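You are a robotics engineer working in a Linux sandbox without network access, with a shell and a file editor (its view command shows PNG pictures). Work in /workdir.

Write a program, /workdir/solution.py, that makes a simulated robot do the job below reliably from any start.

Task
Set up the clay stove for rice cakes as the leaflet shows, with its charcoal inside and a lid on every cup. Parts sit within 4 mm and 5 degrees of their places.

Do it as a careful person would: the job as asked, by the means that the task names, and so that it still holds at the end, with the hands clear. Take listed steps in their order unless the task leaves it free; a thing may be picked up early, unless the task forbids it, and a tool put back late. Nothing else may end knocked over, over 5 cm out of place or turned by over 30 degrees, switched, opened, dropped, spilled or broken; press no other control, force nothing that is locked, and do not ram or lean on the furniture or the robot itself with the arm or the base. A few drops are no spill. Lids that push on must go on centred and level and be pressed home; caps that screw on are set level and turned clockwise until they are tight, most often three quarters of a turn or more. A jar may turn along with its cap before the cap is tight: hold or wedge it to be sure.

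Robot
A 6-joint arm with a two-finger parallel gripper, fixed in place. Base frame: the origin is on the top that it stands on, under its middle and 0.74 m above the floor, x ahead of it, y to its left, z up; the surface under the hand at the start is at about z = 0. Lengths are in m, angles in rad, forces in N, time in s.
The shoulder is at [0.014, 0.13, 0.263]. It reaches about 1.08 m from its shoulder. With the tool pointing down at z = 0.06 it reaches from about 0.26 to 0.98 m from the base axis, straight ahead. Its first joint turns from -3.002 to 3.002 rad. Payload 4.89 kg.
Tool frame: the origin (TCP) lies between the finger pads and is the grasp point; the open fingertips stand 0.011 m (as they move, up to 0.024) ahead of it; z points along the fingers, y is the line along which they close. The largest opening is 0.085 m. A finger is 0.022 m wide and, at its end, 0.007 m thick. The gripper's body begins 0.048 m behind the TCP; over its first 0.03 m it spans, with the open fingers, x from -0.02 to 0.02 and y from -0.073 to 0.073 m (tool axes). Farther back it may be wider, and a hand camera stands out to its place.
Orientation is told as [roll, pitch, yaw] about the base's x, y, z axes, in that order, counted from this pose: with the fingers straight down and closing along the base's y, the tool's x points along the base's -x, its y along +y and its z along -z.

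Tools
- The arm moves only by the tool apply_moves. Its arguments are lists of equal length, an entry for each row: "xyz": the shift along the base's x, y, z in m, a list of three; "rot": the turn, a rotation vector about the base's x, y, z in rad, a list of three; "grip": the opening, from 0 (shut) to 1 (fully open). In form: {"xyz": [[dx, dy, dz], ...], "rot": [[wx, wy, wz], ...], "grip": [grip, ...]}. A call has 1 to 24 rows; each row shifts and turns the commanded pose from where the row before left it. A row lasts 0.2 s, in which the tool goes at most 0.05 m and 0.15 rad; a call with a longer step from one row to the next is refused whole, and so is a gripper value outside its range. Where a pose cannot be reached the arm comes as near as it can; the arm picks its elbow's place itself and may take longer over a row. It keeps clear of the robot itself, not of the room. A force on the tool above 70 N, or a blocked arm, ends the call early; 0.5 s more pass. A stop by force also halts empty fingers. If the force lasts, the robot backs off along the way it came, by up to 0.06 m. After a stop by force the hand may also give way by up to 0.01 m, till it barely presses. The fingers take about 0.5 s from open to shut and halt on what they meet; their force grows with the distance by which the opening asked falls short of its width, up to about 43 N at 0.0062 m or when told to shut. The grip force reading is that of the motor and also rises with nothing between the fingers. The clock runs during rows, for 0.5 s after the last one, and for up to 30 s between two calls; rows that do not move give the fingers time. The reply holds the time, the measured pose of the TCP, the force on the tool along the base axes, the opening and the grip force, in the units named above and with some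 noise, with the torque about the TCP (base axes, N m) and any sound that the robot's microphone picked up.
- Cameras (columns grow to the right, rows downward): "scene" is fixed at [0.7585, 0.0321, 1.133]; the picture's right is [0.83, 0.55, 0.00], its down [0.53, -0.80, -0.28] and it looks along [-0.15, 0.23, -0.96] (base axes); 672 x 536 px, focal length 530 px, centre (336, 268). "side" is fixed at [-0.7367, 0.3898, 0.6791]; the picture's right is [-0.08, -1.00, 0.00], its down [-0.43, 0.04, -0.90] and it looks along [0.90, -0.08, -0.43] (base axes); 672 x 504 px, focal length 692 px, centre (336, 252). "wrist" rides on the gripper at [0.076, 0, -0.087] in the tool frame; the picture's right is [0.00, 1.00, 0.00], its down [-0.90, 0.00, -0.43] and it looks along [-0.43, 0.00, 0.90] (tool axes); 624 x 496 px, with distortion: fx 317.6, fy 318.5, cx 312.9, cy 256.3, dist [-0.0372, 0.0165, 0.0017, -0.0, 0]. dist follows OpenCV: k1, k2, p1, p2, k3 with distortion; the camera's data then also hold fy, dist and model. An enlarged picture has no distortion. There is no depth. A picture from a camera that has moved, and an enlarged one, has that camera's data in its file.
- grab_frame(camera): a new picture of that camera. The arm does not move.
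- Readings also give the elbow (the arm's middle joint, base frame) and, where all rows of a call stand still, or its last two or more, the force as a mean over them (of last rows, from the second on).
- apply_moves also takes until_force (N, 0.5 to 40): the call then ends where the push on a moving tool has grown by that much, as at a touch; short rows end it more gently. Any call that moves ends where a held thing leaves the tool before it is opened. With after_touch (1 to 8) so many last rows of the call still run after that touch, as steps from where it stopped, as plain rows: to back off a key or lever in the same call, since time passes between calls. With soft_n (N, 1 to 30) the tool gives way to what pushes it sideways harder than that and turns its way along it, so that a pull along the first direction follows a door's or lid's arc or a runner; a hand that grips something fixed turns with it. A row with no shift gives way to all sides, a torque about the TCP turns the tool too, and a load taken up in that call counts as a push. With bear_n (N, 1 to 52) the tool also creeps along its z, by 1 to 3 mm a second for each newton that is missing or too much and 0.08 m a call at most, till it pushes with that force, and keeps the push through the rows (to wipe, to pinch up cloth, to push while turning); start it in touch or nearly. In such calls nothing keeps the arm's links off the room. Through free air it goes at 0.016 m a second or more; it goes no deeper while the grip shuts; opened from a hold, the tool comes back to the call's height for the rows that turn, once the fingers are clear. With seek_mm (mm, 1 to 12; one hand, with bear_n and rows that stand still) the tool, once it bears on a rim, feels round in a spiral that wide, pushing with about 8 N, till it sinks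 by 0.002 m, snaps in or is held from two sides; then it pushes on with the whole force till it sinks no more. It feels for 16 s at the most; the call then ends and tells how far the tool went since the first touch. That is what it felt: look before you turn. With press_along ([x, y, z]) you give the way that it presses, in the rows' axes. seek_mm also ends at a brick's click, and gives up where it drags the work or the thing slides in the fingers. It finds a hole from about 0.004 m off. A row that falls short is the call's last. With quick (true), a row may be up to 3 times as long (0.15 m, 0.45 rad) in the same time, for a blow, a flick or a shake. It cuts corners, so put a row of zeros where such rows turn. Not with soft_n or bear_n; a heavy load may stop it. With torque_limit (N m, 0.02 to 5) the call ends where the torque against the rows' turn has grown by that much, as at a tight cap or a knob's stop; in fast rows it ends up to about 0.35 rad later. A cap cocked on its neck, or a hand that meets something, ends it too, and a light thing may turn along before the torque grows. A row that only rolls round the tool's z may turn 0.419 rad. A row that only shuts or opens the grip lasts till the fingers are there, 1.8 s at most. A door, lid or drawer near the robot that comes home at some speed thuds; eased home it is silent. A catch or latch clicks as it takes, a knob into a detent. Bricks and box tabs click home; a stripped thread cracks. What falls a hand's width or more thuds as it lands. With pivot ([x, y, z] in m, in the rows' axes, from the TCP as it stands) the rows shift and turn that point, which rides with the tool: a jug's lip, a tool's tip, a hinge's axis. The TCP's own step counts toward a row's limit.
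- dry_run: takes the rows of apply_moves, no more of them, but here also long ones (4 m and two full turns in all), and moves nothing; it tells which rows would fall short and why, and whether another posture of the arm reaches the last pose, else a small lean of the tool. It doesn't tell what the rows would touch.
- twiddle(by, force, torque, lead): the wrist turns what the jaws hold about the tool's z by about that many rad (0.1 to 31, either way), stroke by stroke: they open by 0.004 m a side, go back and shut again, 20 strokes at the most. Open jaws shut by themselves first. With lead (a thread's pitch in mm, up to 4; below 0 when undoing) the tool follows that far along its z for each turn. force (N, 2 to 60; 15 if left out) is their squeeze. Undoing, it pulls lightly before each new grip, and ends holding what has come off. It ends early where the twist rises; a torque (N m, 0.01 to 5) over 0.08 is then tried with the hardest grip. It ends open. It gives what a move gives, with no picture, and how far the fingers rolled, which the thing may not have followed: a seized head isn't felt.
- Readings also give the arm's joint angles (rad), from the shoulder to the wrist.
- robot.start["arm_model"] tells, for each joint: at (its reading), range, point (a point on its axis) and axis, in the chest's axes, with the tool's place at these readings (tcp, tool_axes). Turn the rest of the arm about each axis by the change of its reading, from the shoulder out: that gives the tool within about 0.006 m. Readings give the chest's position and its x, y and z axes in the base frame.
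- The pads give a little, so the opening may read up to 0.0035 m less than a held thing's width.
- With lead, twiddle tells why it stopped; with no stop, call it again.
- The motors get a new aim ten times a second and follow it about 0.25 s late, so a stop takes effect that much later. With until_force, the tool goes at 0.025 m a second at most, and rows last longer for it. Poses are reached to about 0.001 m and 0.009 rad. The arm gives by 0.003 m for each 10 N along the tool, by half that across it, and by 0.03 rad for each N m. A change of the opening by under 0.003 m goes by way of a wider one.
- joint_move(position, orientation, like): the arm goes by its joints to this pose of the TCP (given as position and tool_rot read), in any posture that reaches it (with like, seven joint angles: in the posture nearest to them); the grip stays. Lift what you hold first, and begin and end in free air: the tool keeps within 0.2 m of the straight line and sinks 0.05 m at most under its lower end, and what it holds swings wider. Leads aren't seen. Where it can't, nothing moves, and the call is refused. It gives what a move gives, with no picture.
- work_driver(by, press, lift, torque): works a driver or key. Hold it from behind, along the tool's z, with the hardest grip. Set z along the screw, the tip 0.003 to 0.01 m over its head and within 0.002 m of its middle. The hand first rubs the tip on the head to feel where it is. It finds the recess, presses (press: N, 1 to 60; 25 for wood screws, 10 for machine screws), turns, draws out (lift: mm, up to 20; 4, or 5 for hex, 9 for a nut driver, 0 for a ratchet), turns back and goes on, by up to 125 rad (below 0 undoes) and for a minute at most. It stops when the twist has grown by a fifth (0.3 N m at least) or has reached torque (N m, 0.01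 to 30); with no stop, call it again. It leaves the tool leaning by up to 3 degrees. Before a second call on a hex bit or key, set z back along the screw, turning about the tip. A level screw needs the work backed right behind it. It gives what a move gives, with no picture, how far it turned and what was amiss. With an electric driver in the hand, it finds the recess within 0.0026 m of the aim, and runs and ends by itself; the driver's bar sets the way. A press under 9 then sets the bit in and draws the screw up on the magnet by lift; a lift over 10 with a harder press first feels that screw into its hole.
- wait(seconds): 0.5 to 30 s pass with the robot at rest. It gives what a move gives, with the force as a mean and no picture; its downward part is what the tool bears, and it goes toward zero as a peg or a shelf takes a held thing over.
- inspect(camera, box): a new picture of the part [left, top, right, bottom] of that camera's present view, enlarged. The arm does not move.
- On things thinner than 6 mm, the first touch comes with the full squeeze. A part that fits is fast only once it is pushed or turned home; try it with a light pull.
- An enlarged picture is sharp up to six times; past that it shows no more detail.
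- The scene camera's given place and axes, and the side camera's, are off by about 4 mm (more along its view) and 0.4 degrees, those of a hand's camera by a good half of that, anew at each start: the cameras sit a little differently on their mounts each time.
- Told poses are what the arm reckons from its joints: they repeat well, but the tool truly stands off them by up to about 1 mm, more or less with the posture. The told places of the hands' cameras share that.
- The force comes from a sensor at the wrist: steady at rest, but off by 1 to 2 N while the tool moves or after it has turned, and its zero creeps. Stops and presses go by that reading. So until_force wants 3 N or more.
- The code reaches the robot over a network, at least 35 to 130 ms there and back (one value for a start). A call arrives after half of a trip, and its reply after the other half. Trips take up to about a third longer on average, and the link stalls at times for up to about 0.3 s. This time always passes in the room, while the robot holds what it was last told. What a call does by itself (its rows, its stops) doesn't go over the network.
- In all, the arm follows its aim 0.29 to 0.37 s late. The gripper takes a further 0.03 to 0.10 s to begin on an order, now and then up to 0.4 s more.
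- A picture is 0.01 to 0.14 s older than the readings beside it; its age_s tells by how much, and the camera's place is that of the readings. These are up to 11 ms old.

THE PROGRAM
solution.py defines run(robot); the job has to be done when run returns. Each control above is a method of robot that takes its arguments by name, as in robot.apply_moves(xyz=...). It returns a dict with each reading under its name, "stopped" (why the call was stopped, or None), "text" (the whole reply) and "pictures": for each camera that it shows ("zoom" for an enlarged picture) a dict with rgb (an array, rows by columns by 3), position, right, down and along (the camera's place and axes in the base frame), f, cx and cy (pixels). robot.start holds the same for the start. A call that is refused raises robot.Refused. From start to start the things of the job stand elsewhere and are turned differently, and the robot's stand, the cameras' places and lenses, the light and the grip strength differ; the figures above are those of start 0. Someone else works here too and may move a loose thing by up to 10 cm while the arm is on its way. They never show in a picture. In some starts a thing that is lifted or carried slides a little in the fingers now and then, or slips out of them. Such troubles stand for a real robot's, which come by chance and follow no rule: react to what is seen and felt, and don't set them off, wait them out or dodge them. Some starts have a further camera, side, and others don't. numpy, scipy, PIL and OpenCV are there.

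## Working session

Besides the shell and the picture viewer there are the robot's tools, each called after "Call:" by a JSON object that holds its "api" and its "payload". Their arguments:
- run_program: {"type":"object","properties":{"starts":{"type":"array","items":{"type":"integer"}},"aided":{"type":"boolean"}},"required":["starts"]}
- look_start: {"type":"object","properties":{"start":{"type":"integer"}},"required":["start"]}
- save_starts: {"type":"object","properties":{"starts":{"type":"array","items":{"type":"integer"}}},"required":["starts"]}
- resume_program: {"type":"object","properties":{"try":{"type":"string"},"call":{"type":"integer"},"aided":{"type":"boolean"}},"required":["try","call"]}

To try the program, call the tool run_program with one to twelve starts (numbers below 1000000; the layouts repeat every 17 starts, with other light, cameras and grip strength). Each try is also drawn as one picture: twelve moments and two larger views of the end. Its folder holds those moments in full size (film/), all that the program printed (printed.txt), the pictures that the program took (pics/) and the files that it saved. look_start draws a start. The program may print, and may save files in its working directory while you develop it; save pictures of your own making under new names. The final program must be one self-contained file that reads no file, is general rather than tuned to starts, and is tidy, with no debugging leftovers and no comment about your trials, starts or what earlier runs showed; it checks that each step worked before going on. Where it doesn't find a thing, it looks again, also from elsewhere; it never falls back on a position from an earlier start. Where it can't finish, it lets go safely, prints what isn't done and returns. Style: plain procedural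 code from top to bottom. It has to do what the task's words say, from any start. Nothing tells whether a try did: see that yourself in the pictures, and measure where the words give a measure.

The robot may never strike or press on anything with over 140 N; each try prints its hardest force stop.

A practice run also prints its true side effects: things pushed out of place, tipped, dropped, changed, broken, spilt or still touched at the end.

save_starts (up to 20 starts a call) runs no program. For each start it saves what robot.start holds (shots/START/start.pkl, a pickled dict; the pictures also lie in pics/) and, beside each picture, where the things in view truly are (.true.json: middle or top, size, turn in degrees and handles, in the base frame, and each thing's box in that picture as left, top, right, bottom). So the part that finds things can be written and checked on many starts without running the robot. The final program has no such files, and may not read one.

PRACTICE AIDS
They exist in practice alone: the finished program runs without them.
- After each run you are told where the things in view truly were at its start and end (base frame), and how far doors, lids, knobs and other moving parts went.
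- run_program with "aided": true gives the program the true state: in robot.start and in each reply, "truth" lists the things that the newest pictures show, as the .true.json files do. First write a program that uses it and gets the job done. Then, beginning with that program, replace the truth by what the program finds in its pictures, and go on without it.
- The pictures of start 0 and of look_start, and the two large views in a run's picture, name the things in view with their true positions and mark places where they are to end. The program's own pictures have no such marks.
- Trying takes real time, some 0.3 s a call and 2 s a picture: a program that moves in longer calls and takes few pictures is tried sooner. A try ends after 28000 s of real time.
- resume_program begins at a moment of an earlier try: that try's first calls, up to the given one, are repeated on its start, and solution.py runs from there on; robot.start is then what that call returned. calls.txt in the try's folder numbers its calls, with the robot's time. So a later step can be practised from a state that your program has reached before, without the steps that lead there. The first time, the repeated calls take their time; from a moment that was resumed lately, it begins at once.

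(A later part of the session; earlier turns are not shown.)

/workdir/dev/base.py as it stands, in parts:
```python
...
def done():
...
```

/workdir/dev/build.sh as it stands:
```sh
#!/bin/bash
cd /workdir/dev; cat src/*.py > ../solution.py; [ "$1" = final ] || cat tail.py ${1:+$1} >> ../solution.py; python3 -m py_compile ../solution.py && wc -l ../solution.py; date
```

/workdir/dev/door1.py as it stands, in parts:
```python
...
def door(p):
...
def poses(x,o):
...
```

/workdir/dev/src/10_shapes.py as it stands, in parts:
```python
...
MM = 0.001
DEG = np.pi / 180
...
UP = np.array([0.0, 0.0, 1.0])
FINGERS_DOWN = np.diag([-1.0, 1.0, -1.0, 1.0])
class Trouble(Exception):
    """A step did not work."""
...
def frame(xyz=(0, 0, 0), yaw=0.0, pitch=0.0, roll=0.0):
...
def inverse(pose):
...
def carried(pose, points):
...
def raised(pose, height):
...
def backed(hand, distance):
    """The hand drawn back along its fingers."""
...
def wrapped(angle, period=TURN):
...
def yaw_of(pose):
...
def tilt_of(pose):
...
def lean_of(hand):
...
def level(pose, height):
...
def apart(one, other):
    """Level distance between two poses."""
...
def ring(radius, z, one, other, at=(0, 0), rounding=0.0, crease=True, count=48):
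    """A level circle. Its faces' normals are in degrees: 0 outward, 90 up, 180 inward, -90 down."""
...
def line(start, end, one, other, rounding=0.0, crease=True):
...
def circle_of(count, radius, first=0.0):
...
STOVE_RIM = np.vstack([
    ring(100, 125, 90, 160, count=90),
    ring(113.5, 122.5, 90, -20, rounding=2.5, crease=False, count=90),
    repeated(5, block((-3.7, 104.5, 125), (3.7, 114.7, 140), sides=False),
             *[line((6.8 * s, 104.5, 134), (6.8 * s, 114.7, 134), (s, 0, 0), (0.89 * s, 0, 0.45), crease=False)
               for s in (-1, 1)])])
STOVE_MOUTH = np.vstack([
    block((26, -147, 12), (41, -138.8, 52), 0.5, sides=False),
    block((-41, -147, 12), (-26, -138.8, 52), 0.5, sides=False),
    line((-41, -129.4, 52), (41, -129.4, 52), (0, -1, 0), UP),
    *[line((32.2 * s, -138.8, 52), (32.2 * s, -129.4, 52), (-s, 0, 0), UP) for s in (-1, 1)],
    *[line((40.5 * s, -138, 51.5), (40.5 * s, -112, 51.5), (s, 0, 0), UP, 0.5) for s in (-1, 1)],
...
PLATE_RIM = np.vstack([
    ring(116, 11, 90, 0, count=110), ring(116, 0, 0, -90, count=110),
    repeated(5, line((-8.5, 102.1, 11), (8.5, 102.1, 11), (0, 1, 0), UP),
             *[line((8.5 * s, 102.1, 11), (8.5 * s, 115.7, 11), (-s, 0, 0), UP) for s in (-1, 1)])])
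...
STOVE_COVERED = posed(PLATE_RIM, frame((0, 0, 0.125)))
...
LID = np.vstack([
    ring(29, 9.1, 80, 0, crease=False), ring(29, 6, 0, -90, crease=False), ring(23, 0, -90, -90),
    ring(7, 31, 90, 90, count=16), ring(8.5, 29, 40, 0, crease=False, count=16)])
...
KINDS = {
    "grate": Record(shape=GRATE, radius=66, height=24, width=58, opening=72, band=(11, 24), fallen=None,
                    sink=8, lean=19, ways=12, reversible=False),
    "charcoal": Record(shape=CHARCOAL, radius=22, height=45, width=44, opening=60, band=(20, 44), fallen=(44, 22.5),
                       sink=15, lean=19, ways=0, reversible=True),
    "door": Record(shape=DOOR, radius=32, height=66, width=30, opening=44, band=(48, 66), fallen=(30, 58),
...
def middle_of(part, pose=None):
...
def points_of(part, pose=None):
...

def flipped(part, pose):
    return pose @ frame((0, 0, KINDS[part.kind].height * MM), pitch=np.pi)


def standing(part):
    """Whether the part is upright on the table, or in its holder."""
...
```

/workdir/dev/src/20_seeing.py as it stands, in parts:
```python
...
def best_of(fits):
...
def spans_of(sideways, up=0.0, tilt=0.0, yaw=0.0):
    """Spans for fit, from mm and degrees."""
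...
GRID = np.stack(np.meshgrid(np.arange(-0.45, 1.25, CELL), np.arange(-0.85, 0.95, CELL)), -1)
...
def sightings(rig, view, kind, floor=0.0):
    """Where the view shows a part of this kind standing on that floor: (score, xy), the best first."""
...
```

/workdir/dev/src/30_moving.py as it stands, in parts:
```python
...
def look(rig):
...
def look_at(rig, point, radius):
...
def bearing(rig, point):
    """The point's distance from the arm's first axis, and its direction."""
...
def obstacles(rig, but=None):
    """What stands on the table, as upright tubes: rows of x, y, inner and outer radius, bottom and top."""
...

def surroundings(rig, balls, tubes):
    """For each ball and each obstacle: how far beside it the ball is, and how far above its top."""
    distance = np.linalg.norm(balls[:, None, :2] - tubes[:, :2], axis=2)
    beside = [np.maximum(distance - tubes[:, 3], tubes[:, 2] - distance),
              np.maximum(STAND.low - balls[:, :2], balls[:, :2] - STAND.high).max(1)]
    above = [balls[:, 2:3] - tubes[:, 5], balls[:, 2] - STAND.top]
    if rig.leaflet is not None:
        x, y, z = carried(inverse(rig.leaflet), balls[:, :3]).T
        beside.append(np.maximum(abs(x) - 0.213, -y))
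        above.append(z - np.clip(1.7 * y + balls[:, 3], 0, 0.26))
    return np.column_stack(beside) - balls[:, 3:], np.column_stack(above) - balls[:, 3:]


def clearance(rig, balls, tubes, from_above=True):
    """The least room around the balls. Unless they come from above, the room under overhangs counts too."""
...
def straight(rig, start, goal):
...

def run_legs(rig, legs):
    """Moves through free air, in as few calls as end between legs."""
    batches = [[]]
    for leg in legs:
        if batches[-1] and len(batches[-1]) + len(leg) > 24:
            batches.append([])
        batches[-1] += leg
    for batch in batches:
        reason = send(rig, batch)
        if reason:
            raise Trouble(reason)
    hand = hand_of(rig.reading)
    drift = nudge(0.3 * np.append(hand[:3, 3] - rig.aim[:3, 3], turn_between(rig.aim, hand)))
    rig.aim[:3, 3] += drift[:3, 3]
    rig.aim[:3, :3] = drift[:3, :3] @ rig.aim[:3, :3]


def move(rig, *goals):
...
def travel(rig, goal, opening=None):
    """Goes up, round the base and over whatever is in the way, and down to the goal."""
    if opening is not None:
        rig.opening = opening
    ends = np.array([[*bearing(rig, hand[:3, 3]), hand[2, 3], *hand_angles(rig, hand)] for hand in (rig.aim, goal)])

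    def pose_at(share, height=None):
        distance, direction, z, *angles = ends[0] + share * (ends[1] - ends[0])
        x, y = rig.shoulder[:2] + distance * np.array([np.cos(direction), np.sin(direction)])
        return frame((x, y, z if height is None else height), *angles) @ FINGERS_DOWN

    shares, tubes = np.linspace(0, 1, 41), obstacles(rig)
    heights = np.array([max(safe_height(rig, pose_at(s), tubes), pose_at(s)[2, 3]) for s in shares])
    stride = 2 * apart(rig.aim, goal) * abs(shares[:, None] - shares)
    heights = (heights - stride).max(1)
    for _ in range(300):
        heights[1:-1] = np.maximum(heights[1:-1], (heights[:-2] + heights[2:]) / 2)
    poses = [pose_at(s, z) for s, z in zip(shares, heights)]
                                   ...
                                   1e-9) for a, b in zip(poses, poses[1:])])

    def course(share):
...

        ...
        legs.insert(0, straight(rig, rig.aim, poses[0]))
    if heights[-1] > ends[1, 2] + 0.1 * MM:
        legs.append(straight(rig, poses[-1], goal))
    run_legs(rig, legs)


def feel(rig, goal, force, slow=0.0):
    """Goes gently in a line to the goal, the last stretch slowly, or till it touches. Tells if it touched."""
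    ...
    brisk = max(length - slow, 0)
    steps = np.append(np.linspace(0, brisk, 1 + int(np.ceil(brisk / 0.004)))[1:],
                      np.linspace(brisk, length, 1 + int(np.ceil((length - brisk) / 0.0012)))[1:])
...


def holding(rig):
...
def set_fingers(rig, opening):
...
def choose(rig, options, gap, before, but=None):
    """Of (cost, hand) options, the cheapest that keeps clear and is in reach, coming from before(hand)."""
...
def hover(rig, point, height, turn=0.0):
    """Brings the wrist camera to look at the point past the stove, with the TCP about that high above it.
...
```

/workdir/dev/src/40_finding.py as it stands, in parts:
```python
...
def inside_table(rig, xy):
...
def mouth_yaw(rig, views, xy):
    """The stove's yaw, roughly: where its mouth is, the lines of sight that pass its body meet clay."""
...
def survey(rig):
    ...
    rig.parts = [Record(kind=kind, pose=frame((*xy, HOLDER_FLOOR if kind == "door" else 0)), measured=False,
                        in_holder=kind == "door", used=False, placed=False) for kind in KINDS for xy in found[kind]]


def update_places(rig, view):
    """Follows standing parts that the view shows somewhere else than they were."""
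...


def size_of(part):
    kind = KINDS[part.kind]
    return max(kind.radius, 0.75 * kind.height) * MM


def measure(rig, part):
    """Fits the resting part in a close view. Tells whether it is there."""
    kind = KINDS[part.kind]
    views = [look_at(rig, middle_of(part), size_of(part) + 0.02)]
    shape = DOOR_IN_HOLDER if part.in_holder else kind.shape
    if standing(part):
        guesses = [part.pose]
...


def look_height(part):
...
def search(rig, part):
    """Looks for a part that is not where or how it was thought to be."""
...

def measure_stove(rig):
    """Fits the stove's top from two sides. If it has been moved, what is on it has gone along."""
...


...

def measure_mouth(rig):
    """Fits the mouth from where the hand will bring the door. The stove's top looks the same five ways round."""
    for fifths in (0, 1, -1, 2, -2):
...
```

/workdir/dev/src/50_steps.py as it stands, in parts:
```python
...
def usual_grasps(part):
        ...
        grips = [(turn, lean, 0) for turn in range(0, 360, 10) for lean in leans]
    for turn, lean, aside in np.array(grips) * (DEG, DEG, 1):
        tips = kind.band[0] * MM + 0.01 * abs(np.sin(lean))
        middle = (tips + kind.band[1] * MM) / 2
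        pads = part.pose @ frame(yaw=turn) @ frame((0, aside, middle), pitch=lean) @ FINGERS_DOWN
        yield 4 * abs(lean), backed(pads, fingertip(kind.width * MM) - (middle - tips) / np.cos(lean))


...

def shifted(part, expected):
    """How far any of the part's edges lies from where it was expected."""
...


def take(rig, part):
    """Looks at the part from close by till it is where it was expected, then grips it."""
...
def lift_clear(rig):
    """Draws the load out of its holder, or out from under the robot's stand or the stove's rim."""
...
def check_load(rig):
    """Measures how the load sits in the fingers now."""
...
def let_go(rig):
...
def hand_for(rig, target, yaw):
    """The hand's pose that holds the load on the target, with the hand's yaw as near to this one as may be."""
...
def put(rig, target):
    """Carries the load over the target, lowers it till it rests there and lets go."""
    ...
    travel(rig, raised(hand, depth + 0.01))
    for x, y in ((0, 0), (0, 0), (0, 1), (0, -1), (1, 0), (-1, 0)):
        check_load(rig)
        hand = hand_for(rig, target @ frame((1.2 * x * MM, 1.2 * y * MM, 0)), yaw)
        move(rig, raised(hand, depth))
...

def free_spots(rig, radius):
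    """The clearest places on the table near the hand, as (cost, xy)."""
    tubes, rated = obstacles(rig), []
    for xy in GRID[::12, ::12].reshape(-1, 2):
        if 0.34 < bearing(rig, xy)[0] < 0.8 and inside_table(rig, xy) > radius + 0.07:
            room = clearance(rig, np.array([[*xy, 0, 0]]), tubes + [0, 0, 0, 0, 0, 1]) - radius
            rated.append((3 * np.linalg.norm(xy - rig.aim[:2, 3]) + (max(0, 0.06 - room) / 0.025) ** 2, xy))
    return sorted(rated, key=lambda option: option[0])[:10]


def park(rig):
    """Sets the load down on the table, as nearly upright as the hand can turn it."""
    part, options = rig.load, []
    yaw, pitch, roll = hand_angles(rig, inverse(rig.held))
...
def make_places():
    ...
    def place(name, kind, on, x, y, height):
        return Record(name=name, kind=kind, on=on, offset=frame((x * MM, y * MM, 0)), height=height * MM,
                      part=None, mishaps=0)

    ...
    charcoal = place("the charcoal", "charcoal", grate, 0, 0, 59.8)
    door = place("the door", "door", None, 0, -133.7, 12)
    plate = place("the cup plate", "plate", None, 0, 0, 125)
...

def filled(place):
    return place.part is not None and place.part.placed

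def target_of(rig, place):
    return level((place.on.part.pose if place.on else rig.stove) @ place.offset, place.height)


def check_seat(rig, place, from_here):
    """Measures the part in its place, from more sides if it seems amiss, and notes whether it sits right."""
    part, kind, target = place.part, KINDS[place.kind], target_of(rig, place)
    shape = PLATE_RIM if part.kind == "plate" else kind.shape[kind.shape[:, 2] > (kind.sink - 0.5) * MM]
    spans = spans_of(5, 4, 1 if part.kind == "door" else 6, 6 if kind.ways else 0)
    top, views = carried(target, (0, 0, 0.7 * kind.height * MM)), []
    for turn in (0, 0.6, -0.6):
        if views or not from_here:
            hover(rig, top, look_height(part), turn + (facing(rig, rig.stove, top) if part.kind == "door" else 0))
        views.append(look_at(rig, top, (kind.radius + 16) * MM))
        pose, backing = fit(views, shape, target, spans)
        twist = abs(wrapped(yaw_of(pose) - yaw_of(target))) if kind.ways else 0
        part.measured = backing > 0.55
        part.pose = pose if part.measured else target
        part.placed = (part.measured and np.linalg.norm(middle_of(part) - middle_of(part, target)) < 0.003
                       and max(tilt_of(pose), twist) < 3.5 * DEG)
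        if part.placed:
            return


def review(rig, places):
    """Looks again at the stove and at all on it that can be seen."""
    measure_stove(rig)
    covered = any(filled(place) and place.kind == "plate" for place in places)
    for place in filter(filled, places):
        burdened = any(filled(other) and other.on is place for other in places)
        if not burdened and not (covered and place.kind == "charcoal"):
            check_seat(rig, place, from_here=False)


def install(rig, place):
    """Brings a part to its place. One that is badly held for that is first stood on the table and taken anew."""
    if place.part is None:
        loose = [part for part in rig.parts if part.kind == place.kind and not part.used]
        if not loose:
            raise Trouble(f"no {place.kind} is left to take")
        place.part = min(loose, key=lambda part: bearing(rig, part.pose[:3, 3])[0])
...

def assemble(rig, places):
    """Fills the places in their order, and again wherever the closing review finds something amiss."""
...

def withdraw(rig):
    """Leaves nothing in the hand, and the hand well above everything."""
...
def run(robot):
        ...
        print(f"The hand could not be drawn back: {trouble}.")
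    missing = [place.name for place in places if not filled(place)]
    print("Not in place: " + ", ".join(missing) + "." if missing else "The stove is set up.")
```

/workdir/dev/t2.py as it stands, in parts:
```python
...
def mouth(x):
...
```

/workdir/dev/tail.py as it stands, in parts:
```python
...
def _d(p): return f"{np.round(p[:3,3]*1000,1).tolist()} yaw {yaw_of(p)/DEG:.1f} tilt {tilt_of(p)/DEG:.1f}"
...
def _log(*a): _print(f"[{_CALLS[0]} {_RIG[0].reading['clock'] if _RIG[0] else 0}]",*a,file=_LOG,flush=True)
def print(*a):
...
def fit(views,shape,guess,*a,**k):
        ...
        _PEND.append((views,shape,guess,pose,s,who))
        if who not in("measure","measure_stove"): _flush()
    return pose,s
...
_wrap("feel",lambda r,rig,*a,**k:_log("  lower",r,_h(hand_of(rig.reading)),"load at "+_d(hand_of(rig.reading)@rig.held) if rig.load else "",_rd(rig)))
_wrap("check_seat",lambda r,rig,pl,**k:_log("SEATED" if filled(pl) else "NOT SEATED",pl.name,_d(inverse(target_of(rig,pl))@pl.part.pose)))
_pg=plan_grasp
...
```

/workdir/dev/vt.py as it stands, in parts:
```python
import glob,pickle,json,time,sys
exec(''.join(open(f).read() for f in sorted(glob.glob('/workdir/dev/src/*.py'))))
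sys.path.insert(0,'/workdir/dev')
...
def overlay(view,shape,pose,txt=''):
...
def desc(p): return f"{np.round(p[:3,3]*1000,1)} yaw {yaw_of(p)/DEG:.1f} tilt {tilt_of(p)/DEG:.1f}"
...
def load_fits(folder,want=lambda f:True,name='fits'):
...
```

View /tmp/m.png

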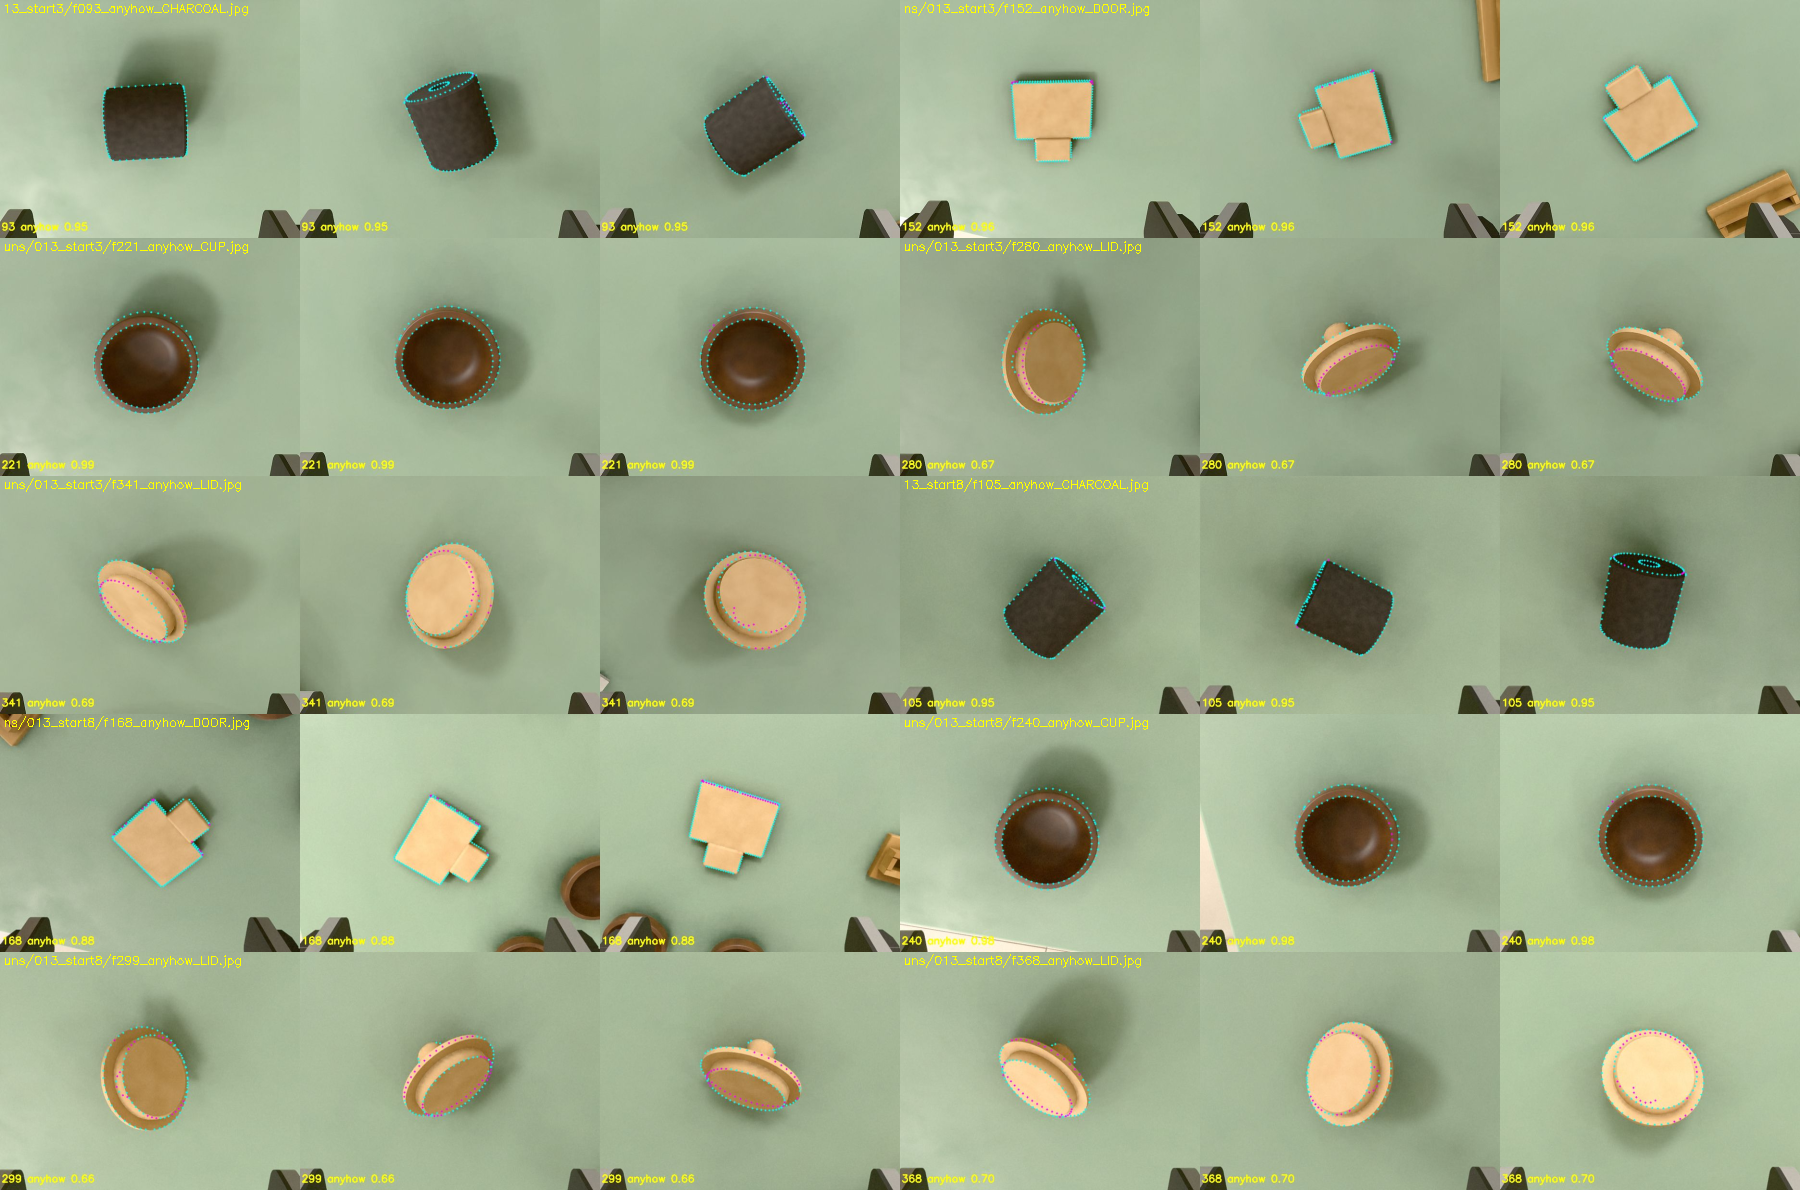

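```bash
cd /workdir/dev && cat > t8.py <<'E'
from vt import *
A=[f for s in (3,8) for f in load_fits(f'/workdir/runs/013_start{s}',lambda f:f['kind']=='lid','any')]
def mk(r,z,zf,r2=0): return np.vstack([
    ring(29, 9.1, 80, 0, crease=False), ring(29, zf, 0, -90), ring(r, z, -90, -90),
    ring(7, 31, 90, 90, count=16), ring(8.5, 29, 40, 0, crease=False, count=16)])
P=[best_of(f['fits'])[0] for f in A]
def ev(S):
    R=[fit(f['views'],S,p,spans_of(2,2,4)) for f,p in zip(A,P)]
    return R
for r,z,zf in product((21.5,22,22.5,23),(-1,0,1),(6,)):
    R=ev(mk(r,z,zf)); print(r,z,zf,np.round([s for p,s in R],2),np.round([tilt_of(p)/DEG for p,s in R],1),np.round([p[2,3]*1000 for p,s in R],1))
S=mk(22,0,6); R=ev(S)
cv2.imwrite('/tmp/m.png',np.vstack([np.hstack([cv2.resize(overlay(v,S,p)[120:380,180:450],None,fx=2,fy=2) for v in f['views']]) for f,(p,s) in list(zip(A,R))[1:3]]))
E
python3 t8.py
```

```text
21.5 -1 6 [0.77 0.75 0.79 0.76] [133.6 135.  133.9 135.6] [26.3 27.  25.8 25.9]
21.5 0 6 [0.9  0.86 0.9  0.86] [134.9 135.  134.8 135. ] [26.8 27.  26.5 26.7]
21.5 1 6 [0.77 0.8  0.77 0.77] [136.2 136.2 136.4 134.9] [27.3 27.5 26.9 26.5]
22 -1 6 [0.79 0.74 0.81 0.77] [133.8 135.  133.3 135. ] [25.9 27.  25.6 26.5]
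22 0 6 [0.89 0.84 0.9  0.84] [134.6 134.8 134.3 134.8] [26.8 26.9 26.5 26.4]
22 1 6 [0.73 0.71 0.75 0.76] [135.7 135.1 135.5 134.9] [27.2 27.  26.8 26.5]
22.5 -1 6 [0.74 0.7  0.73 0.74] [135.  135.  135.1 134.9] [26.8 27.  26.4 26.4]
22.5 0 6 [0.75 0.7  0.76 0.75] [134.7 135.  134.3 134.5] [26.7 27.  26.4 26.2]
22.5 1 6 [0.73 0.74 0.74 0.75] [135.2 135.  134.9 135. ] [27.1 27.1 26.7 26.7]
23 -1 6 [0.67 0.65 0.68 0.69] [134.9 135.  134.8 134.8] [26.8 27.  26.5 26.4]
23 0 6 [0.68 0.65 0.66 0.7 ] [134.7 135.  134.5 134.4] [26.8 27.  26.4 26.1]
23 1 6 [0.75 0.74 0.74 0.75] [135.  135.  134.9 135. ] [26.9 27.  26.5 26.7]
```

View /tmp/m.png

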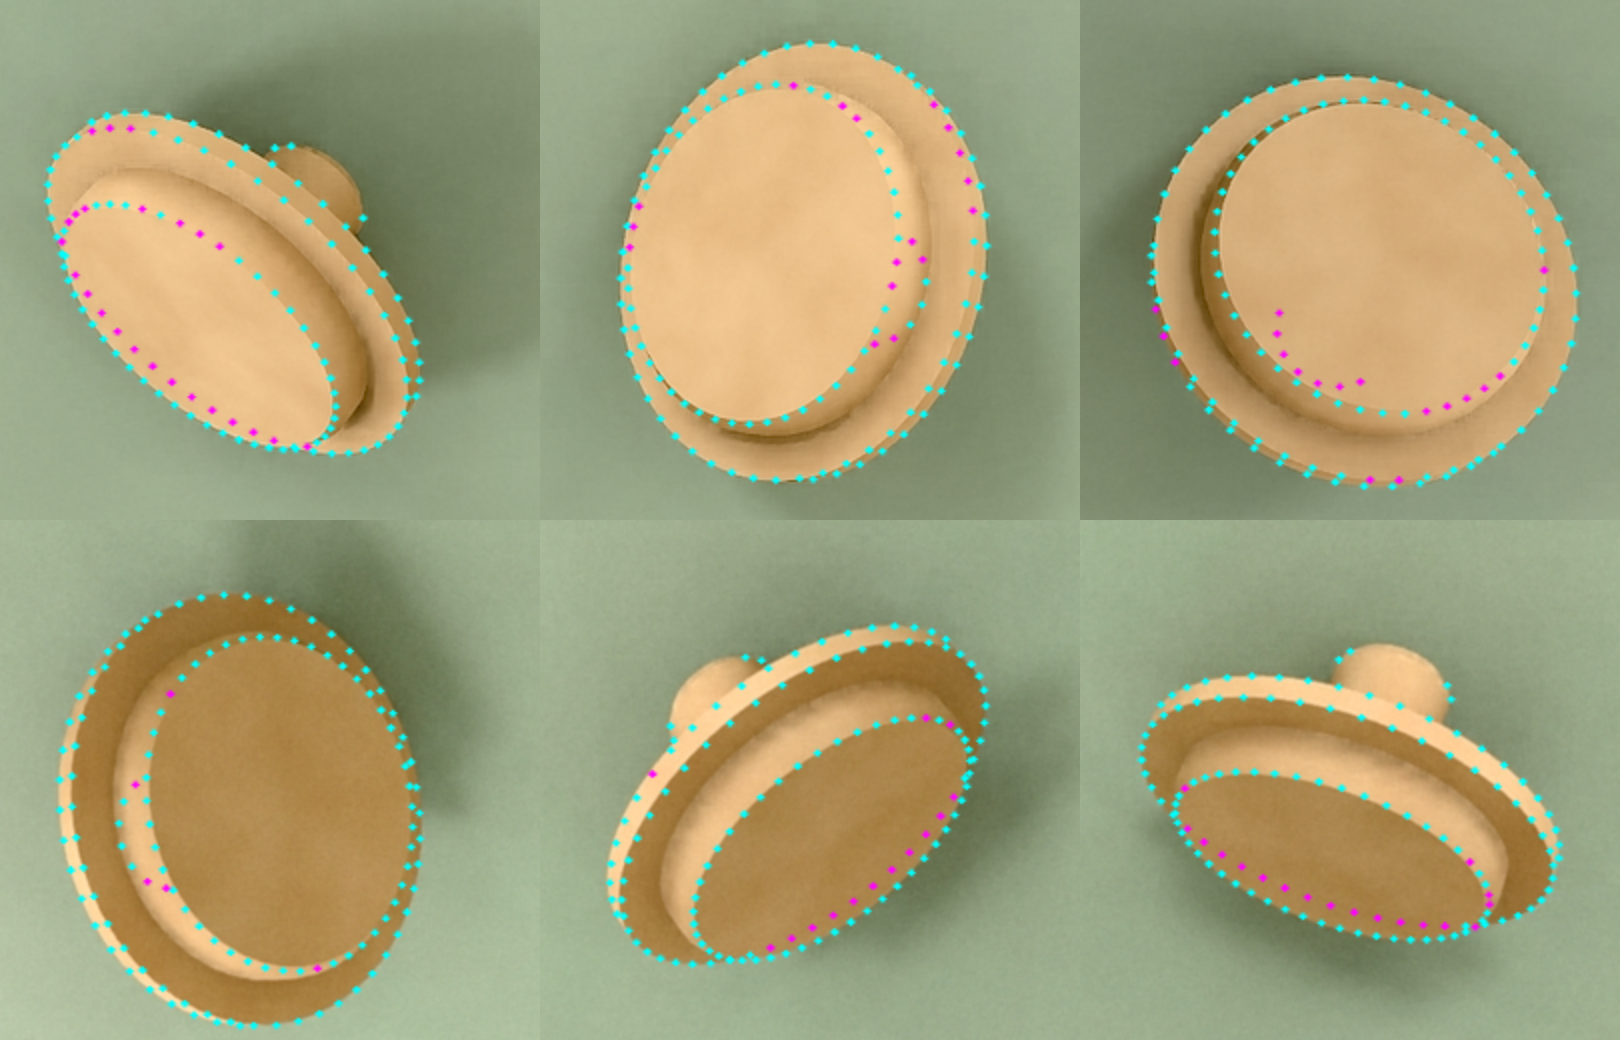

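```bash
cd /workdir/dev && rm -rf src_v2 && cp -r src src_v2 && cat > ed.py <<'E'
def sub(f,a,b):
    f='/workdir/dev/'+f; s=open(f).read(); assert s.count(a)==1,(f,a,s.count(a)); open(f,'w').write(s.replace(a,b))
def between(f,a,b,new):
    s=open('/workdir/dev/'+f).read(); sub(f,s[s.index(a):s.index(b) if b else None],new)
SH,SE,MO,FI,ST=['src/'+n+'.py' for n in('10_shapes','20_seeing','30_moving','40_finding','50_steps')]
E
python3 - <<'E'
from ed import *
sub(SH,'ring(29, 6, 0, -90, crease=False), ring(23, 0, -90, -90),','ring(29, 6, 0, -90), ring(21.6, 0, -90, -90),')
sub(SH,'''def flipped(part, pose):''','''def size_of(part):
    kind = KINDS[part.kind]
    return max(kind.radius, 0.75 * kind.height) * MM


def shifted(part, expected):
    """How far any of the part's edges lies from where it was expected."""
    return np.linalg.norm(points_of(part) - points_of(part, expected), axis=1).max()


def flipped(part, pose):''')
between(FI,'def size_of','def measure(','')
between(ST,'def shifted','def take(','')
# moving
sub(MO,'''def surroundings(''','''def stove_leeway(rig, tubes):
    """The obstacles with one more, over all of the places to which someone may have moved the stove."""
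    if rig.stove is None:
        return tubes
    return np.vstack([tubes, [*rig.stove[:2, 3], 0, 0.216, 0, tubes[:, 5].max()]])


def surroundings(''')
sub(MO,'''"""Goes up, round the base and over whatever is in the way, and down to the goal."""''','''"""Goes up, round the base and over whatever may be in the way, and gently down to the goal."""''')
sub(MO,'shares, tubes = np.linspace(0, 1, 41), obstacles(rig)','shares, tubes = np.linspace(0, 1, 41), stove_leeway(rig, obstacles(rig))')
sub(MO,'''    if heights[-1] > ends[1, 2] + 0.1 * MM:
        legs.append(straight(rig, poses[-1], goal))
    run_legs(rig, legs)
''','''    run_legs(rig, legs)
    if heights[-1] > ends[1, 2] + 0.1 * MM and feel(rig, goal, 6):
        raise Trouble("the hand met something on its way down")
''')
sub(MO,'np.ceil(brisk / 0.004)','np.ceil(brisk / 0.005)')
# finding
sub(FI,'in_holder=kind == "door", used=False, placed=False) for kind in KINDS for xy in found[kind]]','in_holder=kind == "door", placed=False, seat=None) for kind in KINDS for xy in found[kind]]')
between(FI,'def measure_stove',None,'''def find_stove(rig):
    """Finds the stove anew, from all round its last place."""
    views = []
    for xy in rig.stove[:2, 3] + circle_of(4, 0.13, 45 * DEG):
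        hover(rig, np.append(xy, 0.125), 0.24)
        views.append(look(rig))
    seen = [sighting for view in views for sighting in sightings(rig, view, "stove")]
    if seen:
        xy = max(seen, key=lambda sighting: sighting[0])[1]
        rig.stove = frame((*xy, 0), mouth_yaw(rig, views, xy))


def measure_top(rig, shape):
    """Fits the stove's top from two sides. Tells whether it is there."""
    top, views = carried(rig.stove, (0, 0, 0.125)), []
    for turn in (-0.9, 0.9):
        hover(rig, top, 0.17, turn)
        views.append(look_at(rig, top, 0.145))
    pose, backing = best_of([fit(views, shape, rig.stove @ frame(yaw=yaw * DEG), spans_of(16, 1, 0, 8))
                             for yaw in (0, -14, 14, -28, 28)])
    if backing > 0.5:
        rig.stove = level(pose, 0)
    return backing > 0.5


def facing_mouth(rig, point):
    """The turn of a hand over this point with which its camera faces the stove's mouth."""
    return wrapped(yaw_of(rig.stove) + 90 * DEG - bearing(rig, point)[1])


def measure_mouth(rig):
    """Fits the stove's mouth from where the hand will bring the door. Tells whether it is there."""
    slot, front = carried(rig.stove, [(0, -0.134, 0.052), (0, -0.16, 0.052)])
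    hover(rig, front, 0.098, facing_mouth(rig, front))
    rig.mouth, backing = fit([look_at(rig, slot, 0.055)], STOVE_MOUTH, rig.stove, spans_of(4, yaw=2),
                             frame(slot, yaw_of(rig.stove)))
    return backing > 0.55


def measure_stove(rig):
    """Measures the stove. If it has been moved, what is on it has gone along."""
    placed = [part for part in rig.parts if part.placed]
    kinds = [part.kind for part in placed]
    for _ in range(3):
        if measure_top(rig, STOVE_COVERED if "plate" in kinds else STOVE_RIM):
            for part in placed:
                if shifted(part, rig.stove @ part.seat) > 0.003:
                    part.pose = rig.stove @ part.seat
            if "door" in kinds or measure_mouth(rig):
                return
        find_stove(rig)
    raise Trouble("the stove is not to be made out")
''')
# steps
sub(ST,'''    for turn, lean, aside in np.array(grips) * (DEG, DEG, 1):
        tips = kind.band[0] * MM + 0.01 * abs(np.sin(lean))''','''    for (turn, lean, aside), higher in product(np.array(grips) * (DEG, DEG, 1), (0, 3)):
        tips = (kind.band[0] + higher) * MM + 0.01 * abs(np.sin(lean))''')
sub(ST,'yield 4 * abs(lean), backed(pads,','yield 4 * abs(lean) + 2 * higher, backed(pads,')
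between(ST,'def free_spots','def park(','''def free_spots(rig, radius):
    """The clearest places on the table near the hand, as (cost, xy)."""
    tubes, rated = stove_leeway(rig, obstacles(rig)) + [0, 0, 0, 0, 0, 1], []
    for xy in GRID[::9, ::9].reshape(-1, 2):
        if 0.34 < bearing(rig, xy)[0] < 0.8 and inside_table(rig, xy) > radius + 0.06:
            room, leeway = (clearance(rig, np.array([[*xy, 0, 0]]), some) - radius for some in (tubes[:-1], tubes))
            if room > 0.005:
                crowding = (max(0, 0.06 - room) / 0.025) ** 2 + 20 * max(0, -leeway)
                rated.append((3 * np.linalg.norm(xy - rig.aim[:2, 3]) + crowding + 0.1 / inside_table(rig, xy), xy))
    return sorted(rated, key=lambda option: option[0])[:24:2]


''')
sub(ST,'''    for x, y in ((0, 0), (0, 0), (0, 1), (0, -1), (1, 0), (-1, 0)):
        check_load(rig)
        hand = hand_for(rig, target @ frame((1.2 * x * MM, 1.2 * y * MM, 0)), yaw)''','''    for x, y in ((0, 0), (0, -0.8), (0, 0.8), (1.2, 0), (-1.2, 0), (0, -1.6), (0, 1.6)):
        check_load(rig)
        hand = hand_for(rig, target @ frame((x * MM, y * MM, 0)), yaw)''')
sub(ST,'part=None, mishaps=0)','part=None, tries=0)')
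sub(ST,'0, -133.7, 12)','0, -134.4, 12)')
between(ST,'def filled','def withdraw','''def target_of(rig, place):
    base = place.on.part.pose if place.on else rig.mouth if place.kind == "door" else rig.stove
    return level(base @ place.offset, place.height)


def check_seat(rig, place, part, from_here):
    """Measures the part in the place, from more sides if it seems amiss, and notes whether it sits right."""
    kind, target = KINDS[place.kind], target_of(rig, place)
    shape = PLATE_RIM if part.kind == "plate" else kind.shape[kind.shape[:, 2] > (kind.sink - 0.5) * MM]
    spans = spans_of(5, 4, 1 if part.kind == "door" else 6, 6 if kind.ways else 0)
    top, views = carried(target, (0, 0, 0.7 * kind.height * MM)), []
    for turn in (0, 0.6, -0.6):
        if views or not from_here:
            hover(rig, top, look_height(part), turn + (facing_mouth(rig, top) if part.kind == "door" else 0))
        views.append(look_at(rig, top, (kind.radius + 16) * MM))
        pose, backing = fit(views, shape, target, spans)
        twist = abs(wrapped(yaw_of(pose) - yaw_of(target))) if kind.ways else 0
        part.measured = backing > 0.55
        part.pose = pose if part.measured else target
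        part.placed = (part.measured and np.linalg.norm(middle_of(part) - middle_of(part, target)) < 0.003
                       and max(tilt_of(pose), twist) < 3.5 * DEG)
        if part.placed:
            break
    place.part, part.seat = part if part.placed else None, inverse(rig.stove) @ part.pose


def covered(rig, places, place, part):
    """Whether another part hides the part in this place: one that belongs there, or one that has fallen on it."""
    above = [other for other in places if other.on is place or (other.kind, place.kind) == ("plate", "charcoal")]
    loose = [other for other in rig.parts if other is not part and not other.placed and not standing(other)]
    return any(other.part for other in above) or any(
        np.linalg.norm(middle_of(other) - middle_of(part)) < size_of(other) + size_of(part) + 0.01 for other in loose)


def review(rig, places):
    """Looks again at the stove and at all on it that can be seen, also at a part that has slipped into a place."""
    measure_stove(rig)
    for place in places:
        if place.on is None or place.on.part:
            target = target_of(rig, place)
            there = [part for part in rig.parts if part.kind == place.kind and not part.placed
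                     and np.linalg.norm(middle_of(part) - middle_of(part, target)) < 0.005]
            for part in [place.part] if place.part else there[:1]:
                if not covered(rig, places, place, part):
                    check_seat(rig, place, part, from_here=False)


def install(rig, place):
    """Brings a part to the place. One that is badly held for that is first stood on the table and taken anew."""
    loose = [part for part in rig.parts if part.kind == place.kind and not part.placed]
    if not loose:
        raise Trouble(f"no {place.kind} is left to take")
    part = min(loose, key=lambda part: (standing(part), bearing(rig, part.pose[:3, 3])[0]))
    for _ in range(5):
        take(rig, part)
        lift_clear(rig)
        if rig.grip.usual and lean_of(inverse(rig.held)) < KINDS[place.kind].lean * DEG:
            put(rig, target_of(rig, place))
            check_seat(rig, place, part, from_here=True)
            break
        park(rig)
    if not part.placed:
        raise Trouble("it does not sit right")


def free_hand(rig):
    """Sets down what the hand still holds, or opens it and draws it back. Returns the part that it has lost."""
    part = rig.load
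    if part and holding(rig):
        park(rig)
        return None
    if part:
        part.pose, part.measured, rig.load = rig.aim @ rig.held, False, None
        set_fingers(rig, rig.grip.opening)
    move(rig, backed(rig.aim, 0.04))
    return part


def assemble(rig, places):
    """Fills the places in their order. After each mishap, and at the end, it reviews what is done."""
    upset = False
    while not all(place.part for place in places):
        place = next(place for place in places if not place.part)
        place.tries += 1
        if place.tries > 15:
            raise Trouble(f"{place.name} does not get into its place")
        try:
            if upset:
                lost = free_hand(rig)
                if lost:
                    search(rig, lost)
            else:
                install(rig, place)
            if upset or all(other.part for other in places):
                review(rig, places)
            upset = False
        except Trouble as trouble:
            print(f"Trouble with {place.name}: {trouble}.")
            upset = True


''')
sub(ST,'''        measure_mouth(rig)
        assemble(''','''        assemble(''')
sub(ST,'if not filled(place)]','if not place.part]')
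sub('tail.py','''lambda r,rig,pl,**k:_log("SEATED" if filled(pl) else "NOT SEATED",pl.name,_d(inverse(target_of(rig,pl))@pl.part.pose))''','''lambda r,rig,pl,part,**k:_log("SEATED" if pl.part else "NOT SEATED",pl.name,_d(inverse(target_of(rig,pl))@part.pose))''')
sub('tail.py','("measure","measure_stove")','("measure","measure_top")')
E
grep -n "mouth" src/*.py
```

```text
src/30_moving.py:22:                  table=None, leaflet=None, stove=None, mouth=None, holder=None, parts=[],
src/40_finding.py:45:def mouth_yaw(rig, views, xy):
src/40_finding.py:46:    """The stove's yaw, roughly: where its mouth is, the lines of sight that pass its body meet clay."""
src/40_finding.py:47:    mouth = np.array([(x, y, z) for x in (-34, -17, 0, 17, 34) for y in (-128, -142) for z in (15, 48)]) * MM
src/40_finding.py:49:    points = np.array([carried(frame((*xy, 0), yaw), mouth) for yaw in yaws])
src/40_finding.py:59:    return yaws[(clay / (shown + len(mouth))).argmax()]
src/40_finding.py:96:    rig.stove = frame((*found["stove"][0], 0), mouth_yaw(rig, views, found["stove"][0]))
src/40_finding.py:279:        rig.stove = frame((*xy, 0), mouth_yaw(rig, views, xy))
src/40_finding.py:295:def facing_mouth(rig, point):
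src/40_finding.py:296:    """The turn of a hand over this point with which its camera faces the stove's mouth."""
src/40_finding.py:300:def measure_mouth(rig):
src/40_finding.py:301:    """Fits the stove's mouth from where the hand will bring the door. Tells whether it is there."""
src/40_finding.py:303:    hover(rig, front, 0.098, facing_mouth(rig, front))
src/40_finding.py:304:    rig.mouth, backing = fit([look_at(rig, slot, 0.055)], STOVE_MOUTH, rig.stove, spans_of(4, yaw=2),
src/40_finding.py:318:            if "door" in kinds or measure_mouth(rig):
src/50_steps.py:224:    base = place.on.part.pose if place.on else rig.mouth if place.kind == "door" else rig.stove
src/50_steps.py:236:            hover(rig, top, look_height(part), turn + (facing_mouth(rig, top) if part.kind == "door" else 0))
```

```bash
cd /workdir/dev && cat > t8.py <<'E'
from vt import *
ims=[]
for folder in sorted(glob.glob('/workdir/runs/012_*')):
    m=load_fits(folder,lambda f:f['who']=='measure_mouth')[-1]; f=load_fits(folder,lambda f:f['shape']=='DOOR_SEAT')[-1]
    c=load_fits(folder,lambda f:f['shape']=='STOVE_COVERED'); c=max(c,key=lambda f:f['s'])
    out=[]
    for S in (STOVE_MOUTH,STOVE_MOUTH[(abs(STOVE_MOUTH[:,0])>0.036)|(STOVE_MOUTH[:,1]<-0.138)]):
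        pose,s=fit(f['views'],S,m['guess'],*m['a']); out.append((round(s,2),carried(inverse(m['pose'])@pose,(0,-.134,0))[:2]*1000+[0,134]))
    print(out,'covered',round(c['s'],2),desc(inverse(m['guess'])@c['pose'])); ims.append(overlay(f['view'],STOVE_MOUTH,pose))
cv2.imwrite('/tmp/m.png',np.hstack(ims[:2]))
E
python3 t8.py
```

```text
[(0.77, array([-0.  ,  0.36])), (0.99, array([0.  , 0.35]))] covered 0.97 [ 0.5  0.8 -0.1] yaw -0.1 tilt 0.0
[(0.72, array([-0.07, -0.29])), (0.89, array([-0.06, -0.3 ]))] covered 0.96 [-0.1  0.2 -0.2] yaw -0.2 tilt 0.0
[(0.79, array([-0.  ,  0.02])), (1.0, array([-0.01,  0.01]))] covered 0.96 [ 0.9  0.3 -0.6] yaw -0.2 tilt 0.0
[(0.78, array([ 0.03, -0.07])), (0.99, array([ 0.03, -0.07]))] covered 0.99 [-0.2  0.1 -0.6] yaw 0.0 tilt 0.0
[(0.78, array([ 0.01, -0.3 ])), (0.98, array([ 0.02, -0.3 ]))] covered 0.95 [-0.   1.2 -0.2] yaw 0.0 tilt 0.0
[(0.75, array([-0.27,  0.14])), (0.94, array([-0.27,  0.14]))] covered 0.97 [ 0.4  0.4 -0.4] yaw -0.2 tilt 0.0
```

View /tmp/m.png

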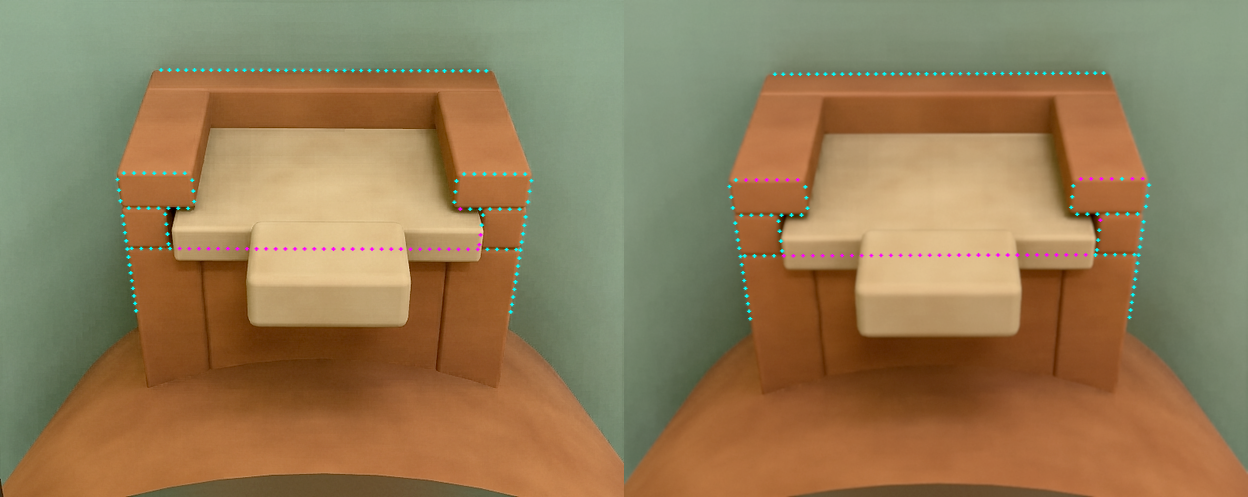

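```bash
cd /workdir/dev && python3 - <<'E'
from ed import *
sub(SH,'''    line((-41, -129.4, 52), (41, -129.4, 52), (0, -1, 0), UP),
''','''    *[line((26 * s, -129.4, 52), (41 * s, -129.4, 52), (0, -1, 0), UP) for s in (-1, 1)],
''')
between(FI,'def measure_top','def facing_mouth','''def measure_top(rig):
    """Fits the stove's rim, or the cup plate on it, from two sides. Tells whether it is there."""
    top, views = carried(rig.stove, (0, 0, 0.125)), []
    for turn in (-0.9, 0.9):
        hover(rig, top, 0.17, turn)
        views.append(look_at(rig, top, 0.145))
    pose, backing = best_of([fit(views, shape, rig.stove @ frame(yaw=yaw * DEG), spans_of(16, 1, 0, 8))
                             for shape in (STOVE_RIM, STOVE_COVERED) for yaw in (0, -14, 14, -28, 28)])
    if backing < 0.5 or abs(pose[2, 3]) > 0.003:
        return False
    rig.stove = level(pose, 0)
    return True


''')
between(FI,'def measure_mouth',None,'''def measure_mouth(rig):
    """Fits the stove's mouth from where the hand will bring the door. Tells whether its place is known."""
    slot, front = carried(rig.stove, [(0, -0.134, 0.052), (0, -0.16, 0.052)])
    hover(rig, front, 0.098, facing_mouth(rig, front))
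    pose, backing = fit([look_at(rig, slot, 0.055)], STOVE_MOUTH, rig.stove, spans_of(4, yaw=2),
                        frame(slot, yaw_of(rig.stove)))
    if backing > 0.55:
        rig.mouth = pose
        return True
    hidden = any(np.linalg.norm(middle_of(part) - slot) < size_of(part) + 0.05 for part in fallen_parts(rig))
    return hidden and apart(rig.mouth, rig.stove) < 0.004


def measure_stove(rig):
    """Measures the stove. If it has been moved, what is on it has gone along."""
    last = rig.stove
    for _ in range(3):
        if measure_top(rig):
            last = rig.stove
            for part in rig.parts:
                if part.placed and shifted(part, rig.stove @ part.seat) > 0.003:
                    part.pose = rig.stove @ part.seat
            if measure_mouth(rig):
                return
        find_stove(rig)
    rig.stove = last
    raise Trouble("the stove is not to be made out")
''')
sub(FI,'''def update_places(''','''def fallen_parts(rig):
    return [part for part in rig.parts if not part.placed and not standing(part)]


def update_places(''')
sub(ST,'''    loose = [other for other in rig.parts if other is not part and not other.placed and not standing(other)]
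    return any(other.part for other in above) or any(
        np.linalg.norm(middle_of(other) - middle_of(part)) < size_of(other) + size_of(part) + 0.01 for other in loose)
''','''    return any(other.part for other in above) or any(
        np.linalg.norm(middle_of(other) - middle_of(part)) < size_of(other) + size_of(part) + 0.01
        for other in fallen_parts(rig) if other is not part)
''')
sub(ST,'''{trouble}.")
            upset = True''','''{trouble}.")
            upset = not upset or rig.load is not None''')
E
cat > stage.py <<'E'

# ======================= development only: set parts gently down in awkward places, to practise fetching them
_install=install; _places=make_places; _ug=usual_grasps; _fg=fallen_grasps; _PLAN={}
def make_places(): p=_places(); return p[:7]+p[10:12]
def _lay(rig,part,want,at):
    global usual_grasps,fallen_grasps
    def slant(h): return lean_of(inverse(part.pose)@h)/DEG
    if part.kind!="door" and want>30:
        usual_grasps=lambda p:[(0,h) for c,h in _ug(p) if slant(h)>36 and want==88]
        fallen_grasps=lambda p:[(-slant(h)/3,h) for c,h in _fg(p) if slant(h)<62]
    try: take(rig,part)
    finally: usual_grasps,fallen_grasps=_ug,_fg
    lift_clear(rig); options=[]
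    spots=[(c,np.append(xy,0)) for c,xy in free_spots(rig,max(0.05,size_of(part)))] if at is None else [(0,carried(rig.stove,np.array(at)*MM))]
    for turn,tip in product(range(-180,180,15),range(-78,79,3)):
        hand=frame((0,0,0),yaw_of(rig.aim@FINGERS_DOWN)+turn*DEG,tip*DEG)@FINGERS_DOWN; pose=hand@rig.held
        foot=np.append(middle_of(part,pose)[:2],points_of(part,pose)[:,2].min())
        options+=[(c+20*abs(tilt_of(pose)-want*DEG)+abs(turn)/120,frame(p-foot)@hand) for c,p in spots]
    hand=choose(rig,options,rig.grip.opening,lambda h:raised(h,0.025)); travel(rig,raised(hand,0.025)); feel(rig,raised(hand,-0.004),4,slow=0.008); let_go(rig)
    _log("PRINT LAID",part.kind,_d(part.pose)); part.pose=raised(part.pose,0.02); search(rig,part); raise Trouble("laid aside")
def install(rig,place):
    if not _PLAN: _PLAN.update(_PLANS[int(np.argmin([abs(rig.robot.start["truth"][0]["middle"][1]-y) for y in _KEYS]))],done=1)
    if place.name in _PLAN:
        _lay(rig,min([p for p in rig.parts if p.kind==place.kind and not p.placed],key=lambda p:bearing(rig,p.pose[:3,3])[0]),*_PLAN.pop(place.name))
    _install(rig,place)
_KEYS=(0.349,0.334,0.279,0.261)
_PLANS=[
 {"the grate":(0,(25,10,95)),"the charcoal":(60,(-20,20,76)),"the door":(25,(20,20,106)),"the cup plate":(0,(15,10,140)),"cup 1":(0,(0,-72,128)),"cup 3":(0,(25,30,136)),"lid 1":(0,(-40,40,137)),"lid 2":(0,(8,-66,146))},
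 {"the charcoal":(0,(45,0,70)),"the door":(40,(0,-140,54)),"the cup plate":(0,(0,0,131)),"cup 1":(140,(-20,60,138)),"cup 2":(0,(10,-64,134)),"lid 1":(110,(-50,50,140))},
 {"the grate":(0,None),"the door":(50,None),"the cup plate":(0,None),"cup 1":(140,(0,-300,25)),"lid 1":(0,(0,-72,144))},
 {"the grate":(20,(90,0,140)),"the charcoal":(88,(-130,-90,0)),"the door":(60,(-110,-130,0)),"cup 1":(0,(85,-125,0)),"lid 1":(120,(0,0,147))},
]
E
python3 -c "
import pickle; print(pickle.load(open('/workdir/runs/013_start3/start.pkl','rb'))['truth'][0])"; ./build.sh stage.py
```

```text
{'name': 'clay stove', 'centre': [0.524, 0.349, 0.07], 'size': [0.232, 0.263, 0.14], 'yaw': 0.0, 'tilt': 0, 'foot_top_z': [0.0, 0.14]}
1662 ../solution.py
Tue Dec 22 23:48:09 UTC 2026
```

```bash
cd /workdir/dev && sed -i 's/\["middle"\]/["centre"]/' stage.py && ./build.sh stage.py; cat > story.sh <<'E'
#!/bin/bash
for r in "$@"; do echo "== $r"; grep -E "PRINT|anyhow|TOOK|PARK|!!|SEATED|cpu|Error|File|s=0\.[0-5]" $r/log.txt | sed 's/ F\[.*//; s/ d=.*//; s/^\[\([0-9]*\) [0-9.]*\] */\1 /; s/\(SEATED [a-z0-9 ]*\) \[.*/\1/; s/PRINT //; s/\.[0-9]\([], ]\)/\1/g' | cut -c1-140; done
E
chmod +x story.sh
```

```text
1662 ../solution.py
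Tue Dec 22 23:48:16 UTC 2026
```

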